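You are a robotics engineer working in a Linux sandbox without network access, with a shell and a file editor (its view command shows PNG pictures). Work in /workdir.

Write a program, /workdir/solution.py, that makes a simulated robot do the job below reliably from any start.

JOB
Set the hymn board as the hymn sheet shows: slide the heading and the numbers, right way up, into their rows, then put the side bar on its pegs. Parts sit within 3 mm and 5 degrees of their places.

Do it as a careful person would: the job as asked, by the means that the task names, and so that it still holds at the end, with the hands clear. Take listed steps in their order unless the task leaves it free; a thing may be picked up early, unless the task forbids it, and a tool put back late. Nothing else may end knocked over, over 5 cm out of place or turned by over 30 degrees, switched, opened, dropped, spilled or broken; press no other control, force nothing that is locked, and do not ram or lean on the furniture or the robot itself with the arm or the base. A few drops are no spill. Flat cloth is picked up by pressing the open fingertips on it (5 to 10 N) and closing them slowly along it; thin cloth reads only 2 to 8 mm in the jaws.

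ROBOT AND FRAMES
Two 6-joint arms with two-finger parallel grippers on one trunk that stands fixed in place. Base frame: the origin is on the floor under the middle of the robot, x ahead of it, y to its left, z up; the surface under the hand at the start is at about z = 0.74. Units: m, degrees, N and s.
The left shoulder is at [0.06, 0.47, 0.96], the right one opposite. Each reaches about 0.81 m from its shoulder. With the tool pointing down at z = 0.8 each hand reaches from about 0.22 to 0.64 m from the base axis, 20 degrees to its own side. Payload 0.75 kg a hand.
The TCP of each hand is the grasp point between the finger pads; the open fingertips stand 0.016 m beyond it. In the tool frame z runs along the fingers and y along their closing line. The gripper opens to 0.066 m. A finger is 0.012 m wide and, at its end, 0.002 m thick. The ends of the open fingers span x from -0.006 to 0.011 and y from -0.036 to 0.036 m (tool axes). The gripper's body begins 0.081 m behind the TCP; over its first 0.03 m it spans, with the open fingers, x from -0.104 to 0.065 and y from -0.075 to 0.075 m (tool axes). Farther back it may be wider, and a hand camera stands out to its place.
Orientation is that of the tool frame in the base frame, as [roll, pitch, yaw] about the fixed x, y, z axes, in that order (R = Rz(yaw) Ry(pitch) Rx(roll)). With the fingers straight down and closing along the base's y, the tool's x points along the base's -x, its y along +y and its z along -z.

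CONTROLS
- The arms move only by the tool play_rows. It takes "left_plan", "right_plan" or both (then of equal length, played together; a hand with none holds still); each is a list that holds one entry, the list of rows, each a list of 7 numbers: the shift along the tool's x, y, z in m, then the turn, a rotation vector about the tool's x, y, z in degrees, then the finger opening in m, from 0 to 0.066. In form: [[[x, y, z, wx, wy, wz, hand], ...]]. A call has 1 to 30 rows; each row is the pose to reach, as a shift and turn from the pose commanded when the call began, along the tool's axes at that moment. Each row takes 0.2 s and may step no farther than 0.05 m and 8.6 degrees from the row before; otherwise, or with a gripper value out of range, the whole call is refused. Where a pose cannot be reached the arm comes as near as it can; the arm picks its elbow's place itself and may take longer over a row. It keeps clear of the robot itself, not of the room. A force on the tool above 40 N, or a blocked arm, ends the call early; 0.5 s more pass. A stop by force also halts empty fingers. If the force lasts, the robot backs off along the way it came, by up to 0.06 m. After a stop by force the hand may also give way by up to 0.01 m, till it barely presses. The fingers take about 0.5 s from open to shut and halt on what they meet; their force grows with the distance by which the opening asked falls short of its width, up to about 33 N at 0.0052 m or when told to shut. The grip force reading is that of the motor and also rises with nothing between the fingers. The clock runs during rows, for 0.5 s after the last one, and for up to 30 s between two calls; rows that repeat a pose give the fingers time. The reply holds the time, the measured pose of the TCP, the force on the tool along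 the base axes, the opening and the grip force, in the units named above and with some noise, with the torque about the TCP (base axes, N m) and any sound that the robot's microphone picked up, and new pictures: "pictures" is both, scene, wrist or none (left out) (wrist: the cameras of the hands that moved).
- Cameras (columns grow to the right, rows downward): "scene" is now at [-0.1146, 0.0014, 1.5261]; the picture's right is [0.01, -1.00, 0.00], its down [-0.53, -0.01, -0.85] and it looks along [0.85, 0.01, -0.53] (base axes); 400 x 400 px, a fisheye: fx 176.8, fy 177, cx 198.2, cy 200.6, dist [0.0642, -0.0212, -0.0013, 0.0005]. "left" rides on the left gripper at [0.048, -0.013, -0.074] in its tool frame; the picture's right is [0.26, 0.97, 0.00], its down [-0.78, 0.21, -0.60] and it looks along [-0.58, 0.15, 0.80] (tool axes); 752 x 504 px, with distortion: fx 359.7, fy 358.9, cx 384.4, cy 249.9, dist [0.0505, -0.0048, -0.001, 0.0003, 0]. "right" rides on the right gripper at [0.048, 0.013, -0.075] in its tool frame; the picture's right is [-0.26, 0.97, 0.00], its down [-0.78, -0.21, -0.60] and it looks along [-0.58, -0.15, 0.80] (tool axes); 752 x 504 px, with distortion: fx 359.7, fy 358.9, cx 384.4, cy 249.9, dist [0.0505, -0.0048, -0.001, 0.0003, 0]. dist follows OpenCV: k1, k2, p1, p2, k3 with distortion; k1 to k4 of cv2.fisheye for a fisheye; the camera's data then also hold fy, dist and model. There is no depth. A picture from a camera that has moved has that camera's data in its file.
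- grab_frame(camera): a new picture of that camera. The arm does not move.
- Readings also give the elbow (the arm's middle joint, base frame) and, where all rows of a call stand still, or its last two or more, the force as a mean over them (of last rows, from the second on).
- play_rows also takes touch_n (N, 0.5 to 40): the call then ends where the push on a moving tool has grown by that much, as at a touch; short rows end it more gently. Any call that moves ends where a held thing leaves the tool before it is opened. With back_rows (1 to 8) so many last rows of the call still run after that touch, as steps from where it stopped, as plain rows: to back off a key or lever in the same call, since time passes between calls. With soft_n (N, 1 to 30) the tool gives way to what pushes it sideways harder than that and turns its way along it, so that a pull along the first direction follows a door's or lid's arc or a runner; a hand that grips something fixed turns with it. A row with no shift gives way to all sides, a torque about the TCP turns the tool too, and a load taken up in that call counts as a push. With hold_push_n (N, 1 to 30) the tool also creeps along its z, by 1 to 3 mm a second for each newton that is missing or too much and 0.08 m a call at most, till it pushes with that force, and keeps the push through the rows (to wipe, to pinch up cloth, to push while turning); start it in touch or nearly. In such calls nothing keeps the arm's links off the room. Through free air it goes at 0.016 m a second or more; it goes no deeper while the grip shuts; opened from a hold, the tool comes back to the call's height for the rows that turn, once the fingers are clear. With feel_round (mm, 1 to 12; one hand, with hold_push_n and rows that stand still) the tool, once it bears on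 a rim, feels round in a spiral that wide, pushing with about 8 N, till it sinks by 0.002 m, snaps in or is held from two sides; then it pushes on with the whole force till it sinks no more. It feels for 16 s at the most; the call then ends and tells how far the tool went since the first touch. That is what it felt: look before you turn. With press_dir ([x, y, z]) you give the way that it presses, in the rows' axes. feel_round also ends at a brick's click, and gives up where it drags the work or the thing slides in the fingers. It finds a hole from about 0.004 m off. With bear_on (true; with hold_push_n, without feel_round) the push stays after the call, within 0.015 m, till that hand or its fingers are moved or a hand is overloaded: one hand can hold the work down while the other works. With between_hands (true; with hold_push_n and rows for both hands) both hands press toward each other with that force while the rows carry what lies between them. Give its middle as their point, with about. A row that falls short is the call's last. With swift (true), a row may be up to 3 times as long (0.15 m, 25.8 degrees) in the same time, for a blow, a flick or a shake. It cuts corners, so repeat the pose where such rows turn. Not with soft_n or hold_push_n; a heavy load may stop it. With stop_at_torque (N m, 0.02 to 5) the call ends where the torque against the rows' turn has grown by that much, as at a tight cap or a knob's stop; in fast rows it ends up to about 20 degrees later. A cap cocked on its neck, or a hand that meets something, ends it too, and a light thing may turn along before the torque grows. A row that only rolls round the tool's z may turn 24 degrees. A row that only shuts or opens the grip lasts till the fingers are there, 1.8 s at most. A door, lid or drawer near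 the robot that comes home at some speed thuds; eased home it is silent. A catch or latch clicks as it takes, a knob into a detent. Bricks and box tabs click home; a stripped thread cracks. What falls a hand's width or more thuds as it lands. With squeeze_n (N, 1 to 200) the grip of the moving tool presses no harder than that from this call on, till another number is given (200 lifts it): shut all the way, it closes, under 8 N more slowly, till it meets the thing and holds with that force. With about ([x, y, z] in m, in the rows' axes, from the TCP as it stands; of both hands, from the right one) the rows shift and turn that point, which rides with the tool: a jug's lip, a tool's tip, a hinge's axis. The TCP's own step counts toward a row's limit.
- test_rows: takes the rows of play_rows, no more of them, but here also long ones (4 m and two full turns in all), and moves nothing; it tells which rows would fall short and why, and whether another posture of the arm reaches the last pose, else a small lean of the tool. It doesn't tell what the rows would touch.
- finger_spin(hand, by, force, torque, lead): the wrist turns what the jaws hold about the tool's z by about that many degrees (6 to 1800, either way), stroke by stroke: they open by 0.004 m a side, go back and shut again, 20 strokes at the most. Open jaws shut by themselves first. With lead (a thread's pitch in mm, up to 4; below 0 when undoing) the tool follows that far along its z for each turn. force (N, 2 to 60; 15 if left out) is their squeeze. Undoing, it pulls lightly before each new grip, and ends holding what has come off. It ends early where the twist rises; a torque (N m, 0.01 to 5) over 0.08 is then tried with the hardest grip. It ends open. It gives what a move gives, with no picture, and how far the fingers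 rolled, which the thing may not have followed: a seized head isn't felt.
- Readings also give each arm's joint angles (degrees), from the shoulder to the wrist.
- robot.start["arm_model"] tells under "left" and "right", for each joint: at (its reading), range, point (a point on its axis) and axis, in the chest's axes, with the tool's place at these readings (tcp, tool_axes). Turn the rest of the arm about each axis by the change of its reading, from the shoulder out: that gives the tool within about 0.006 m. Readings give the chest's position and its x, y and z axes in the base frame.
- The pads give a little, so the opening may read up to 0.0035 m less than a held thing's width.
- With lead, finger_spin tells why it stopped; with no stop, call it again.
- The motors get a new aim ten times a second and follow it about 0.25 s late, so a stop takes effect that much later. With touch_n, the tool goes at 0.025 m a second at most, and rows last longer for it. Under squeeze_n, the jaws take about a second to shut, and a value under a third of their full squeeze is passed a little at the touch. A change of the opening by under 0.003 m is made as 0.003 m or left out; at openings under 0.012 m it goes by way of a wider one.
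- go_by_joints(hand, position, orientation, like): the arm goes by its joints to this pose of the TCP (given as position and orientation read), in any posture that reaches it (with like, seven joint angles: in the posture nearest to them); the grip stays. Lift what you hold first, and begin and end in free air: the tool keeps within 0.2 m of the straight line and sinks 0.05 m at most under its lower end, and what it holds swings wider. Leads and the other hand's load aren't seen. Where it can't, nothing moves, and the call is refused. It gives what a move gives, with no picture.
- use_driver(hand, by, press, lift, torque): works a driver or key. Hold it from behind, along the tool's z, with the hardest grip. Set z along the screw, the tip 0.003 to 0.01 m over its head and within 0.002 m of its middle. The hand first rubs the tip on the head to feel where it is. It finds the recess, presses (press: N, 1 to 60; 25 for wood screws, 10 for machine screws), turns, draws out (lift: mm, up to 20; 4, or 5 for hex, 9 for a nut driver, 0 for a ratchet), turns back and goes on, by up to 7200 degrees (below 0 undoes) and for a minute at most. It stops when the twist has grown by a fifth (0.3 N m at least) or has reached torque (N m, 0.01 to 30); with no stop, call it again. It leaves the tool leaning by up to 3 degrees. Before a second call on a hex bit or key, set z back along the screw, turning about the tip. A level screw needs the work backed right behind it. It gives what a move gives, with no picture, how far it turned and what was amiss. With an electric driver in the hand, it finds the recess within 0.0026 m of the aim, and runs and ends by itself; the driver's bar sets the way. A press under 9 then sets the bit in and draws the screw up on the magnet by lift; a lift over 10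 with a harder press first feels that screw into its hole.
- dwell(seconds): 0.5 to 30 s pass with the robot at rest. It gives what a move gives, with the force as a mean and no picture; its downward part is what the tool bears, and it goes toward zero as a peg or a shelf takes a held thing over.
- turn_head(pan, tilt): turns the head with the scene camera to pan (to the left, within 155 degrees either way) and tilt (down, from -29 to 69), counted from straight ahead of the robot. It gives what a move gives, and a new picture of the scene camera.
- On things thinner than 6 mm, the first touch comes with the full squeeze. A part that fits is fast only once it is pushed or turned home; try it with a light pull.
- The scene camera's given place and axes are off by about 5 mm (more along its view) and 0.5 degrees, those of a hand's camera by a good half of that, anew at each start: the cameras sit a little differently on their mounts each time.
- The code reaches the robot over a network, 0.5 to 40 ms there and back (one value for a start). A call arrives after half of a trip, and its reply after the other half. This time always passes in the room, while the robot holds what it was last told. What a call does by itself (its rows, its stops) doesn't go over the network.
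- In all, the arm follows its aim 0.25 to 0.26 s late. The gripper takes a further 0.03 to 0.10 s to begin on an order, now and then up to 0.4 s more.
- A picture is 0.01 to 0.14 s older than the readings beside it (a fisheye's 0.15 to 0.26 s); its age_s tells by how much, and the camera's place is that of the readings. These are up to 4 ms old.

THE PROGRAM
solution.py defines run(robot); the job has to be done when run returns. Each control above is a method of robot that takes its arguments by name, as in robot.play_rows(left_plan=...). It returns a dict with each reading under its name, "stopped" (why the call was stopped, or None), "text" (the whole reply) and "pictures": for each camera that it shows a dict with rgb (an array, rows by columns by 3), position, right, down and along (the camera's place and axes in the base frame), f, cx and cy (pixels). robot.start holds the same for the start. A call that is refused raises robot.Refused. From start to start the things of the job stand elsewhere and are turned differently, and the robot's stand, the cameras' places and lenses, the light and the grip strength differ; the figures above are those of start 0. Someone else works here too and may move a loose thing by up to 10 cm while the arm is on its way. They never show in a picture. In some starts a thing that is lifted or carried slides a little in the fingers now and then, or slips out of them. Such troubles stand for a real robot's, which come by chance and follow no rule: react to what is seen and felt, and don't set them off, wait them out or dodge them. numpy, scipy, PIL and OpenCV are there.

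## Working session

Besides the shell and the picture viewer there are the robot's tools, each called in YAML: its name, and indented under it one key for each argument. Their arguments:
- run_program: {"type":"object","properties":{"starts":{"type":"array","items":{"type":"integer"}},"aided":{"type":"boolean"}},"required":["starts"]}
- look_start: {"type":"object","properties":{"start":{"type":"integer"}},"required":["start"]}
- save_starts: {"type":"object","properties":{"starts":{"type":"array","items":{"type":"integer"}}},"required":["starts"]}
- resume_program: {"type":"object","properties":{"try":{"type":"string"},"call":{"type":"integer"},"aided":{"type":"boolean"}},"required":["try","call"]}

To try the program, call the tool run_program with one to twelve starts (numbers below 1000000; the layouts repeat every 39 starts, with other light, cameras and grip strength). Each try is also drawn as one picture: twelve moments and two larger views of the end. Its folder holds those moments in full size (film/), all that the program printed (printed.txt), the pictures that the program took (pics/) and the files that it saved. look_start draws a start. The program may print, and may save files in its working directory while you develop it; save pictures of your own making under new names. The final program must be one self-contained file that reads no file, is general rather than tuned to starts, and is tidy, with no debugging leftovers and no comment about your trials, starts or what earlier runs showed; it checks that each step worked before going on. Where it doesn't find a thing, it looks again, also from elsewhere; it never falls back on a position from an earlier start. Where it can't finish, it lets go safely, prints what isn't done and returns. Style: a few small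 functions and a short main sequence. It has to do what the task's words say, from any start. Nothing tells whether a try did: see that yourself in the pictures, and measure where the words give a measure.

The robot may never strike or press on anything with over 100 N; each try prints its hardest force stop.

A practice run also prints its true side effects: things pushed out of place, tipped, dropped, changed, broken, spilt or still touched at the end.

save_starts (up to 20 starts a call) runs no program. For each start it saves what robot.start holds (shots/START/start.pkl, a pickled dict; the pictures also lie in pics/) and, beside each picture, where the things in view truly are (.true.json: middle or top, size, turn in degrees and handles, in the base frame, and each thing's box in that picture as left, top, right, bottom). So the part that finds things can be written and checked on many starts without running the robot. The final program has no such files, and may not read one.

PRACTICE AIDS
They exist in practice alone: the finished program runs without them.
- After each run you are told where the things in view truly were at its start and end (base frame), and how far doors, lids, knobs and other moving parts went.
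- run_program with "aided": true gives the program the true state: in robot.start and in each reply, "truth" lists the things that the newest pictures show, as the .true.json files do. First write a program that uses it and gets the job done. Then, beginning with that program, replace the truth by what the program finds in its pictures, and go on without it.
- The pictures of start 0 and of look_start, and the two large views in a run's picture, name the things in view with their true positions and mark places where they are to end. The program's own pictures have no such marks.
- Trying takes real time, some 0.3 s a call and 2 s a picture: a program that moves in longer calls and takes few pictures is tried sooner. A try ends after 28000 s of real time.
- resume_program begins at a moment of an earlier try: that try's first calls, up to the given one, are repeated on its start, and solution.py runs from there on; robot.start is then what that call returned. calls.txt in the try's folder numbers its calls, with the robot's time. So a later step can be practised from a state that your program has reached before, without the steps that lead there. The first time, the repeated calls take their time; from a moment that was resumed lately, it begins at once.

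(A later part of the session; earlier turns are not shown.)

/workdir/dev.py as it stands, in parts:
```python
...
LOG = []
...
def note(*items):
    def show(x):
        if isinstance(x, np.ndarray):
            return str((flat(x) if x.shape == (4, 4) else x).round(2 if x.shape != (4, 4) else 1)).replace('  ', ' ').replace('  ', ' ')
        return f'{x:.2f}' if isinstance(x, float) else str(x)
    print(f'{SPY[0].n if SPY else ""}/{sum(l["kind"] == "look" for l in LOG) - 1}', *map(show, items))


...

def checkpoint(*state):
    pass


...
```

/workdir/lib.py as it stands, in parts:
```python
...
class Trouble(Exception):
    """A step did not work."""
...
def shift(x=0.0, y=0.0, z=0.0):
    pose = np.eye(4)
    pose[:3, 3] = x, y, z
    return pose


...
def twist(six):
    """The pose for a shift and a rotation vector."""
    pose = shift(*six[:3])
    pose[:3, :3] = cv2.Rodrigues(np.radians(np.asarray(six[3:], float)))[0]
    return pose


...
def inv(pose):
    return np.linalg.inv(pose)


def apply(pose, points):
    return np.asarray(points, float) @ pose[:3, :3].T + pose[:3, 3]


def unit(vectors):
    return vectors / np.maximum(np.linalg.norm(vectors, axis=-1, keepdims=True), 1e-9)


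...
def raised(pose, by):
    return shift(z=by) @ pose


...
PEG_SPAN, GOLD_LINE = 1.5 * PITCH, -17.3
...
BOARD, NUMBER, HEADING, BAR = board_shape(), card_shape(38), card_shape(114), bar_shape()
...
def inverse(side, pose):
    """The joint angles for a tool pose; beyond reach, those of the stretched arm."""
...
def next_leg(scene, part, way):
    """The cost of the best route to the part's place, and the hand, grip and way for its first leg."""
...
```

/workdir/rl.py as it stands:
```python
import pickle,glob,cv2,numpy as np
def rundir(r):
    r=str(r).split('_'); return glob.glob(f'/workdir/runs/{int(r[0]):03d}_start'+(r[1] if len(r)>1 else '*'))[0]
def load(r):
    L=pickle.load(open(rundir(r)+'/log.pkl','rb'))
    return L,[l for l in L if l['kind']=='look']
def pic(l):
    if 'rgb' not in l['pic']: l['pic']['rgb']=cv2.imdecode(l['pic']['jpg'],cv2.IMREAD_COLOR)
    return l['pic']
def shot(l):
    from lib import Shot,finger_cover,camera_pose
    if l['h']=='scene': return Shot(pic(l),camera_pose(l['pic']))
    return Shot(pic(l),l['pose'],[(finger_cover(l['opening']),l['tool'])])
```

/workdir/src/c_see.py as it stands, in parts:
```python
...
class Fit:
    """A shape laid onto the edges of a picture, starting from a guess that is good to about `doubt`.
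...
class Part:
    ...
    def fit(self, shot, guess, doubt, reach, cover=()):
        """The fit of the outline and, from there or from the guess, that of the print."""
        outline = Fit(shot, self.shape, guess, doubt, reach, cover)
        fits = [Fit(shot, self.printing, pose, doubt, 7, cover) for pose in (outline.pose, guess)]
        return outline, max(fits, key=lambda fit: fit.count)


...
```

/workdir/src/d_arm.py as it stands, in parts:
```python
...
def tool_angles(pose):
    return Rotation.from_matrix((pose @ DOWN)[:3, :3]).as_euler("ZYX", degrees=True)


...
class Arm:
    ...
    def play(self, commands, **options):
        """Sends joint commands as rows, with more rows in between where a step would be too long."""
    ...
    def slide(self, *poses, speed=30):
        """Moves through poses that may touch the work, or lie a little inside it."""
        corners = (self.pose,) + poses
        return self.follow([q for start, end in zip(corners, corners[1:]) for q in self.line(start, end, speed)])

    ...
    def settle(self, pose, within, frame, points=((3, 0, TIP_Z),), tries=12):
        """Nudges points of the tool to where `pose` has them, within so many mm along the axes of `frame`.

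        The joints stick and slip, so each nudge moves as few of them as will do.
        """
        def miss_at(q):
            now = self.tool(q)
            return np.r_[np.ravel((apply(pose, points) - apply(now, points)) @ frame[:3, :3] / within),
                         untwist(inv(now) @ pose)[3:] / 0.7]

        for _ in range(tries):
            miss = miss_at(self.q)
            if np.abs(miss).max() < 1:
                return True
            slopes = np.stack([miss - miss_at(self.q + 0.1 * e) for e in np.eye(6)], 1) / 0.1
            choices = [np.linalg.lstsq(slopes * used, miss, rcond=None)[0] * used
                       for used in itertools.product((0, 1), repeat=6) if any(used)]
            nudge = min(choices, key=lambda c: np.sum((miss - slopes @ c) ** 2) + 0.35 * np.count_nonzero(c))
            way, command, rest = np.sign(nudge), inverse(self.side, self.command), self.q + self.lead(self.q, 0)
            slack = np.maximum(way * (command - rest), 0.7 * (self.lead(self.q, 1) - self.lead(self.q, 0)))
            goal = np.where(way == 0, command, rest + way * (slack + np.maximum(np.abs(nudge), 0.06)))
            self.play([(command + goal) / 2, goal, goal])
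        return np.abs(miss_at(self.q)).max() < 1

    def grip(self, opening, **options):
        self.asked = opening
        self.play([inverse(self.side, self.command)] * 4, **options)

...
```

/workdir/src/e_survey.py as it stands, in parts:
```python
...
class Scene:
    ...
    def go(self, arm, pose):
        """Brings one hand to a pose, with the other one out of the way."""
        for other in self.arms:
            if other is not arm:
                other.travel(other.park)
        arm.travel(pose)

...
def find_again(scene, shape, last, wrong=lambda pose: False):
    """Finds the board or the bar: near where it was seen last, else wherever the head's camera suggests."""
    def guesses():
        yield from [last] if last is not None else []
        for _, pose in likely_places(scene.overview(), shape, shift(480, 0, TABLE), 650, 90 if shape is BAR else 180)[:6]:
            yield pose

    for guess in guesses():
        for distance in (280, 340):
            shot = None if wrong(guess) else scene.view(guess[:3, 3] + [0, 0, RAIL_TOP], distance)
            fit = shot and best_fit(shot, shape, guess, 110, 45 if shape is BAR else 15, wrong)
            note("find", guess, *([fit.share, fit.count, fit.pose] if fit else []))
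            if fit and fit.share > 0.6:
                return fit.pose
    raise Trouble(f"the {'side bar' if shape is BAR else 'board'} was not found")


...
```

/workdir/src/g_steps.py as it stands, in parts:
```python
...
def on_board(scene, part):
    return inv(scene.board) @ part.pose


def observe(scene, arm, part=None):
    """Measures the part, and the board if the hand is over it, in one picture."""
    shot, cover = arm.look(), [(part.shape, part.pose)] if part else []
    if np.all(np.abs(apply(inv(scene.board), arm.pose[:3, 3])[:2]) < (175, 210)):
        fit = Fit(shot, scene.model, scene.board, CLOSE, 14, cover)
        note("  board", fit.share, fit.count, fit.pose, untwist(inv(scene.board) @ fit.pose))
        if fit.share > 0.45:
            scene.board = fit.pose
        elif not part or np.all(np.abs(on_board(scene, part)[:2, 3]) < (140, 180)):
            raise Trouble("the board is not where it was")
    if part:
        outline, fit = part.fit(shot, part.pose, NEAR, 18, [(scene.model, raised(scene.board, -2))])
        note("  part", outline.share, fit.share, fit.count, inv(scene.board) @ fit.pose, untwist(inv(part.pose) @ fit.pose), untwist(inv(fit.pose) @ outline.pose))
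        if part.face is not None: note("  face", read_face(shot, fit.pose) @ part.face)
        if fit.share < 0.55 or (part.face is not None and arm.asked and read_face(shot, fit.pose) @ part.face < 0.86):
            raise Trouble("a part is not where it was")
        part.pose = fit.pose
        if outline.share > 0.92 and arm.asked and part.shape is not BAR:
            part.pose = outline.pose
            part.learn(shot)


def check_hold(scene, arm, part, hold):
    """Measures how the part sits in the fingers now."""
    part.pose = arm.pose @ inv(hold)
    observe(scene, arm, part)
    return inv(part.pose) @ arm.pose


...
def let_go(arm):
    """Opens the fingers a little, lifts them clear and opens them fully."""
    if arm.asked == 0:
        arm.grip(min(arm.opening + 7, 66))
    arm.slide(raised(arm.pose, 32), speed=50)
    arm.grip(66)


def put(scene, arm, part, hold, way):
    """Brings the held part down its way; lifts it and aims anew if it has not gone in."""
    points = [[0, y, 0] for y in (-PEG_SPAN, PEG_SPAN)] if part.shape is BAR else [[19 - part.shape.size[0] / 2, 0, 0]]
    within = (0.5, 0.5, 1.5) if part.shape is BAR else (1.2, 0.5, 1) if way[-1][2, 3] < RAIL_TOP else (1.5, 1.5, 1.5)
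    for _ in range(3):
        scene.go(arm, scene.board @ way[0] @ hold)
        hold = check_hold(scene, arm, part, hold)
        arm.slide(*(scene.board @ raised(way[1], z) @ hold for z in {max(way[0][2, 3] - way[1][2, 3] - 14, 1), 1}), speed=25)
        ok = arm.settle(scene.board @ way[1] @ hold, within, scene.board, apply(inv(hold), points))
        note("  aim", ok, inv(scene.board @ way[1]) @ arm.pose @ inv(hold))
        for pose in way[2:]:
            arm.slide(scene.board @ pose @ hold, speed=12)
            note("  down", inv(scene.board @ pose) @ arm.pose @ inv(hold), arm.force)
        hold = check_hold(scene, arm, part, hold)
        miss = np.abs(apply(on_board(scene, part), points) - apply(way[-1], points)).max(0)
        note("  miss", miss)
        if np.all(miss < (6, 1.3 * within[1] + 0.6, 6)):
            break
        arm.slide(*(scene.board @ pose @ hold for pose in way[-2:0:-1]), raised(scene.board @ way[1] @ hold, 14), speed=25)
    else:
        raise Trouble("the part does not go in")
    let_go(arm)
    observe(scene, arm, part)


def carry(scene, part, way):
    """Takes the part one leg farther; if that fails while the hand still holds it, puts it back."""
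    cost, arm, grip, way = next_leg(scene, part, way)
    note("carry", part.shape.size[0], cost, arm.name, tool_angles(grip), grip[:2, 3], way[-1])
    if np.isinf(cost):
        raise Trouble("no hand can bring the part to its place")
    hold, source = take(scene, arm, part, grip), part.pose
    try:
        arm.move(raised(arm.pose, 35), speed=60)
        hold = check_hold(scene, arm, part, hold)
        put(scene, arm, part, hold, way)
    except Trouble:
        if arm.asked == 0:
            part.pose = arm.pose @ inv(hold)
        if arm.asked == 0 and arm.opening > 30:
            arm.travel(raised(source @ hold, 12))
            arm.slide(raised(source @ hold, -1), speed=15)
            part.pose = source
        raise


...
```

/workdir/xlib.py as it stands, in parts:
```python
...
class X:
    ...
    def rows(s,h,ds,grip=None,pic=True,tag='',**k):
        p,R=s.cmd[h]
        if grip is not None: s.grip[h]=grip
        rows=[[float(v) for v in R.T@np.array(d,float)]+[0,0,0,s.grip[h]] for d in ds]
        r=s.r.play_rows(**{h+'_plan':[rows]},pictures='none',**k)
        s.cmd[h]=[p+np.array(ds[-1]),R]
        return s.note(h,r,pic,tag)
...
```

```bash
cd /workdir && cat > ts.py <<'E'
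import sys
from lib import *
from rl import *
np.set_printoptions(suppress=True,precision=2,linewidth=200)
L,P=load(sys.argv[1]); h=sys.argv[2]; side=1 if h=='left' else -1
def pose(r):
    p=shift(*np.array(r[h+'_position'])*1000); p[:3,:3]=Rotation.from_euler('xyz',r[h+'_orientation'],degrees=True).as_matrix(); return p
for a,b in zip(sys.argv[3::2],sys.argv[4::2]):
    C=[l for l in L if l['kind']=='call' and int(a)<=l['n']<=int(b) and l['name']=='play_rows']
    q0=inverse(side,pose(C[-1]['r'])); print('q',q0)
    for l in C:
        p=pose(l['r']); q=inverse(side,p); rows=l['args'][h+'_plan'][0]
        cmd=inverse(side,p@twist(np.array(rows[-1][:6])*[1000,1000,1000,1,1,1]))-q
        print(l['n'],len(rows),'dcmd',cmd,'q',q-q0,'xyz',(p[:3,3]*1).round(1),np.array(l['r'][h+'_contact_force']))
E
python3 ts.py 24 right 329 341 206 218 188 200
```

```text
q [  58.07   50.33   63.    -13.37   63.75 -110.18]
329 14 dcmd [  2.15  15.75 -22.78   0.68   8.92   0.17] q [ 0.09 -0.26  0.27 -0.23  0.02  0.59] xyz [389.2 -19.9 792.5] [2.1 1.5 0.8]
330 3 dcmd [-0.    0.    0.4  -0.31 -0.5   0.  ] q [ 0.1  -0.23  0.82 -0.74 -0.66  0.58] xyz [389.9 -21.  789.9] [-0.7 -2.2  0.3]
331 3 dcmd [-0.01 -1.45 -0.04  0.27  0.02 -0.  ] q [ 0.11 -0.19  0.8  -0.36 -0.42  0.5 ] xyz [388.5 -21.2 789.4] [-1.2 -0.7 -4.5]
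332 3 dcmd [-0.23  0.01 -1.08 -0.01  0.01  0.  ] q [ 0.12 -0.17  0.04 -0.3  -0.22  0.43] xyz [390.1 -18.2 792.9] [ 0.  -0.1 -4.2]
333 3 dcmd [-0.1 -0.   0.4 -0.  -0.   0. ] q [-0.   -0.22  0.18 -0.38 -0.74  0.57] xyz [391.7 -17.9 792.8] [ 1.3  2.9 -3.9]
334 3 dcmd [ 0.33 -0.16  0.72  0.02  0.   -0.01] q [-0.02 -0.2   0.5  -0.4  -0.53  0.63] xyz [390.6 -20.2 791. ] [ 6.4  9.6 -4.8]
335 3 dcmd [ 0.   -0.   -0.    0.37  0.78 -0.37] q [ 0.07 -0.23  1.1  -0.19 -0.33  0.33] xyz [387.3 -22.8 788.1] [ 5.2  7.3 -4.6]
336 3 dcmd [-0.29  0.01 -1.17 -0.01  0.    0.01] q [ 0.03 -0.29  0.01  0.02  0.32  0.16] xyz [389.3 -19.5 793.9] [-0.2 -0.9 -4.5]
337 3 dcmd [-0.14  0.    0.63 -0.01 -0.79  0.  ] q [ 0.   -0.25 -0.08  0.   -0.16  0.24] xyz [390.5 -17.9 794. ] [ 4.9  7.5 -2.9]
338 3 dcmd [-0.    1.55  0.5  -0.26 -0.03  0.01] q [-0.13 -0.2   1.26 -0.16 -0.94  0.27] xyz [389.2 -22.8 787.1] [2.3 5.1 0.5]
339 3 dcmd [ 0.34  0.02 -1.16  0.    0.8  -0.  ] q [-0.14 -0.24  0.42 -0.1   0.02  0.14] xyz [390.2 -21.8 791.5] [ -4.6 -10.1  -1.1]
340 3 dcmd [ 0.09  0.07 -0.    0.   -0.25 -0.  ] q [ 0.01 -0.11  0.06 -0.09 -0.27  0.14] xyz [390.3 -18.6 792.1] [-1.6 -1.1  0.7]
341 3 dcmd [-0.32 -0.    0.44 -0.01 -0.    0.  ] q [0. 0. 0. 0. 0. 0.] xyz [389.7 -19.4 791.2] [-4.8 -7.1  0.5]
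q [  58.22   51.27   61.69  -13.53   64.41 -109.55]
206 14 dcmd [  2.11  16.36 -24.02   0.76   9.52  -0.  ] q [-0.12  0.08  0.15  0.03  0.8  -0.2 ] xyz [389.4 -21.2 787.1] [-0.8 -1.   1.7]
207 3 dcmd [ 0.1  -0.    0.    0.   -0.28 -0.  ] q [-0.05  0.35  0.17 -0.01  0.83 -0.15] xyz [388.4 -21.7 784.4] [-5.6 -9.7  0.8]
208 3 dcmd [ 0.05 -1.43 -0.    0.01 -0.34 -0.  ] q [ 0.08  0.38  0.11  0.04  0.14 -0.14] xyz [388.4 -18.5 784.4] [ 4.6  6.9 -4.5]
209 3 dcmd [-0.49 -0.26 -0.01 -0.03  0.87  0.01] q [ 0.08  0.11  0.61 -0.31  0.45  0.06] xyz [387.9 -21.6 784.8] [ 4.9  8.  -6. ]
210 3 dcmd [-0.    0.   -0.62 -0.    0.    0.  ] q [-0.05  0.15 -0.01 -0.15  1.09  0.03] xyz [389.2 -21.3 787.3] [-1.  -1.4 -4.9]
211 3 dcmd [ 0.28  0.   -0.    0.01 -0.36 -0.  ] q [-0.05  0.21 -0.24 -0.26  0.43  0.35] xyz [391.1 -18.5 788. ] [ 5.2  7.5 -5.1]
212 3 dcmd [ 0.12 -0.12  0.53  0.01  0.   -0.25] q [ 0.13  0.15  0.16 -0.29  0.37  0.23] xyz [388.8 -19.  786.6] [ 7.6 12.6 -4.5]
213 3 dcmd [ 0.   -0.    0.   -0.21  0.32 -0.  ] q [ 0.13  0.04  0.14 -0.27  0.44 -0.01] xyz [388.9 -18.9 787.7] [ 7.6 12.2 -5.3]
214 3 dcmd [-0.35  0.    0.1   0.51  0.    0.01] q [-0.01  0.04  0.16  0.03  0.81 -0.29] xyz [388.5 -20.5 787.4] [ 2.4  4.8 -5. ]
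215 3 dcmd [-0.   -0.   -0.   -0.   -0.27  0.19] q [ 0.    0.    0.24 -0.01  0.59 -0.05] xyz [388.7 -20.1 787.4] [ 5.1  8.5 -4.7]
216 3 dcmd [ 0.   -0.    0.    0.   -0.14 -0.  ] q [ 0.    0.    0.24 -0.01  0.59 -0.05] xyz [388.7 -20.1 787.4] [ 1.2  2.4 -3.7]
217 3 dcmd [ 0.   -0.    0.    0.   -0.14 -0.  ] q [-0.03  0.03 -0.15  0.07  0.87 -0.1 ] xyz [389.4 -19.3 789. ] [-2.3 -2.7 -4. ]
218 3 dcmd [-0.    0.    0.41 -0.   -0.49 -0.  ] q [0. 0. 0. 0. 0. 0.] xyz [390.3 -17.1 788.7] [ 4.9  9.3 -3. ]
q [  63.12   62.63   41.32  -13.38   74.98 -107.07]
188 7 dcmd [-0.5   3.96 -2.55  0.66 -1.56 -0.53] q [-0.04 -0.55 -0.7   0.   -0.57 -0.2 ] xyz [370.1  42.2 786.9] [1.6 3.4 1.8]
189 3 dcmd [ 0.    0.01  1.1   0.    0.01 -0.  ] q [-0.05 -0.22  0.89 -0.04 -0.69  0.02] xyz [366.6  35.  775.2] [-2.1 -3.8  0.1]
190 3 dcmd [-0.    0.   -1.3  -0.    0.51  0.  ] q [-0.07 -0.19  0.33  0.02 -0.25 -0.05] xyz [367.2  35.8 777.7] [-2.2 -2.7 -2.4]
191 3 dcmd [-0.    0.   -0.79 -0.    0.    0.  ] q [-0.08 -0.16 -0.85  0.01  0.14 -0.2 ] xyz [369.2  39.3 783.6] [-2.1 -3.6  0.7]
192 3 dcmd [ 0.    0.17  0.01 -0.   -0.    0.  ] q [-0.09 -0.21 -1.21 -0.01  0.02 -0.18] xyz [370.3  41.2 786. ] [-1.8 -3.3  1.2]
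193 3 dcmd [ 0.   -0.01  1.4  -0.   -0.    0.  ] q [-0.09 -0.15 -0.87 -0.02  0.22 -0.3 ] xyz [369.3  39.  783.6] [0.3 0.  2.3]
194 3 dcmd [ 0.    0.17  0.   -0.   -0.    0.  ] q [-0.08 -0.21  0.29 -0.07 -0.29 -0.33] xyz [367.7  36.  778.2] [1.2 2.6 1.1]
195 3 dcmd [-0.   -0.   -0.68 -0.   -0.    0.  ] q [-0.08 -0.11 -0.19 -0.12  0.07  0.09] xyz [368.2  36.5 779.7] [-4.4 -7.9  0.8]
196 3 dcmd [ 0.23  0.01 -0.44  0.    0.   -0.  ] q [-0.06  0.02 -1.02 -0.15  0.31 -0.03] xyz [369.4  38.8 782.7] [ -6.6 -11.9   1.5]
197 3 dcmd [-0.    0.08  0.01  0.   -0.    0.  ] q [-0.06  0.02 -1.02 -0.15  0.31 -0.03] xyz [369.4  38.8 782.7] [ -6.1 -12.9   2.5]
198 3 dcmd [-0.    0.08  0.    0.   -0.    0.  ] q [-0.01 -0.01 -0.95 -0.19  0.04 -0.05] xyz [369.3  39.7 782.7] [-1.3 -2.9  1.5]
199 3 dcmd [ 0.    0.01  0.76  0.    0.01 -0.  ] q [-0.04 -0.02 -0.49  0.07 -0.29  0.03] xyz [368.3  39.1 780.2] [ 0.9 -0.2  1.7]
200 3 dcmd [-0.   -1.83 -0.1  -0.    0.05 -0.01] q [0. 0. 0. 0. 0. 0.] xyz [366.7  36.2 777.5] [ 1.   0.7 -4.5]
```

```bash
cd /workdir && python3 - <<'E'
def sub(p,a,b):
    s=open(p).read(); assert s.count(a)==1,(p,a,s.count(a)); open(p,'w').write(s.replace(a,b))
sub('src/c_see.py','''        """The fit of the outline and, from there or from the guess, that of the print."""
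        outline = Fit(shot, self.shape, guess, doubt, reach, cover)
        fits = [Fit(shot, self.printing, pose, doubt, 7, cover) for pose in (outline.pose, guess)]
''','''        """The fit of the outline and the best fit of the print: from the guess, or nearer or farther than that."""
        outline = Fit(shot, self.shape, guess, doubt, reach, cover)
        ray = unit(outline.pose[:3, 3] - shot.pose[:3, 3])
        starts = [guess] + [shift(*depth * ray) @ outline.pose for depth in (0, -5, 5, 10)]
        fits = [Fit(shot, self.printing, pose, doubt, 7, cover) for pose in starts]
''')
sub('src/g_steps.py','''def observe(scene, arm, part=None):''','''def observe(scene, arm, part=None, need_board=True):''')
sub('src/g_steps.py','''        if fit.share > 0.45:
            scene.board = fit.pose
        elif not part or np.all(np.abs(on_board(scene, part)[:2, 3]) < (140, 180)):
''','''        if fit.share > 0.42 and (need_board or fit.count > 80):
            scene.board = fit.pose
        elif need_board:
''')
sub('src/g_steps.py','''def check_hold(scene, arm, part, hold):
    """Measures how the part sits in the fingers now."""
    part.pose = arm.pose @ inv(hold)
    observe(scene, arm, part)
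''','''def check_hold(scene, arm, part, hold, need_board=False):
    """Measures how the part sits in the fingers now."""
    part.pose = arm.pose @ inv(hold)
    observe(scene, arm, part, need_board)
''')
sub('src/g_steps.py','''    observe(scene, arm, part)
    arm.grip(min(width + 14, 66))''','''    observe(scene, arm, part, need_board=False)
    arm.grip(min(width + 14, 66))''')
s=open('src/g_steps.py').read()
a=s.index('def put('); b=s.index('def carry(')
s=s[:a]+'''def put(scene, arm, part, hold, way, within):
    """Brings the held part down its way, `within` so many mm; lifts it and aims anew if it has not gone in."""
    points = [[0, y, 0] for y in (-PEG_SPAN, PEG_SPAN)] if part.shape is BAR else [[19 - part.shape.size[0] / 2, 0, 0]]

    def off(pose):
        return np.abs(apply(inv(scene.board) @ arm.pose @ inv(hold), points) - apply(pose, points)).max(0)

    scene.go(arm, scene.board @ way[0] @ hold)
    for _ in range(6):
        hold = check_hold(scene, arm, part, hold, need_board=True)
        clear = raised(way[1], 14)
        arm.slide(scene.board @ clear @ hold, scene.board @ raised(way[1], 1) @ hold, speed=25)
        ok = arm.settle(scene.board @ way[1] @ hold, within, scene.board, apply(inv(hold), points))
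        note("  aim", ok, inv(scene.board @ way[1]) @ arm.pose @ inv(hold))
        if np.all(off(way[1]) < 1.5 * np.array(within)):
            for pose in way[2:]:
                arm.slide(scene.board @ pose @ hold, speed=12)
                note("  down", inv(scene.board @ pose) @ arm.pose @ inv(hold), arm.force)
            hold = check_hold(scene, arm, part, hold)
            note("  miss", off(way[-1]))
            if np.all(off(way[-1]) < (6, 1.3 * within[1] + 0.6, 6)):
                let_go(arm)
                return observe(scene, arm, part, need_board=False)
            arm.slide(*(scene.board @ pose @ hold for pose in way[-2:0:-1]), speed=25)
        arm.slide(scene.board @ clear @ hold, scene.board @ way[0] @ hold, speed=40)
    raise Trouble("the part does not go in")


'''+s[b:]
open('src/g_steps.py','w').write(s)
sub('src/g_steps.py','''    cost, arm, grip, way = next_leg(scene, part, way)
    note("carry", part.shape.size[0], cost, arm.name, tool_angles(grip), grip[:2, 3], way[-1])
''','''    cost, arm, grip, leg = next_leg(scene, part, way)
    within = (2.5, 2.5, 2) if leg is not way else (0.5, 0.5, 1.5) if part.shape is BAR else (1.2, 0.5, 1.2)
    note("carry", part.shape.size[0], cost, arm.name, tool_angles(grip), grip[:2, 3], leg[-1])
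''')
sub('src/g_steps.py',"put(scene, arm, part, hold, way)\n    except","put(scene, arm, part, hold, leg, within)\n    except")
sub('src/e_survey.py',"if fit and fit.share > 0.6:","if fit and fit.share > (0.65 if shape is BAR else 0.5):")
sub('src/d_arm.py',"""            self.play([(command + goal) / 2, goal, goal])
""","""            before = self.q
            self.play([(command + goal) / 2, goal, goal])
            trace("nudge", self.name, before, nudge, command - rest, goal - rest, self.q - before, self.asked)
""")
sub('dev.py',"def checkpoint(*state):","def trace(*items):\n    LOG.append(dict(kind='trace', items=items))\n\n\ndef checkpoint(*state):")
E
grep -c "aim False" runs/022*/printed.txt; grep -c "aim True" runs/022*/printed.txt; grep -c "at False" runs/022*/printed.txt; grep -c "at True" runs/022*/printed.txt; ./build.sh dev.py
```

```text
4
24
1
25
```

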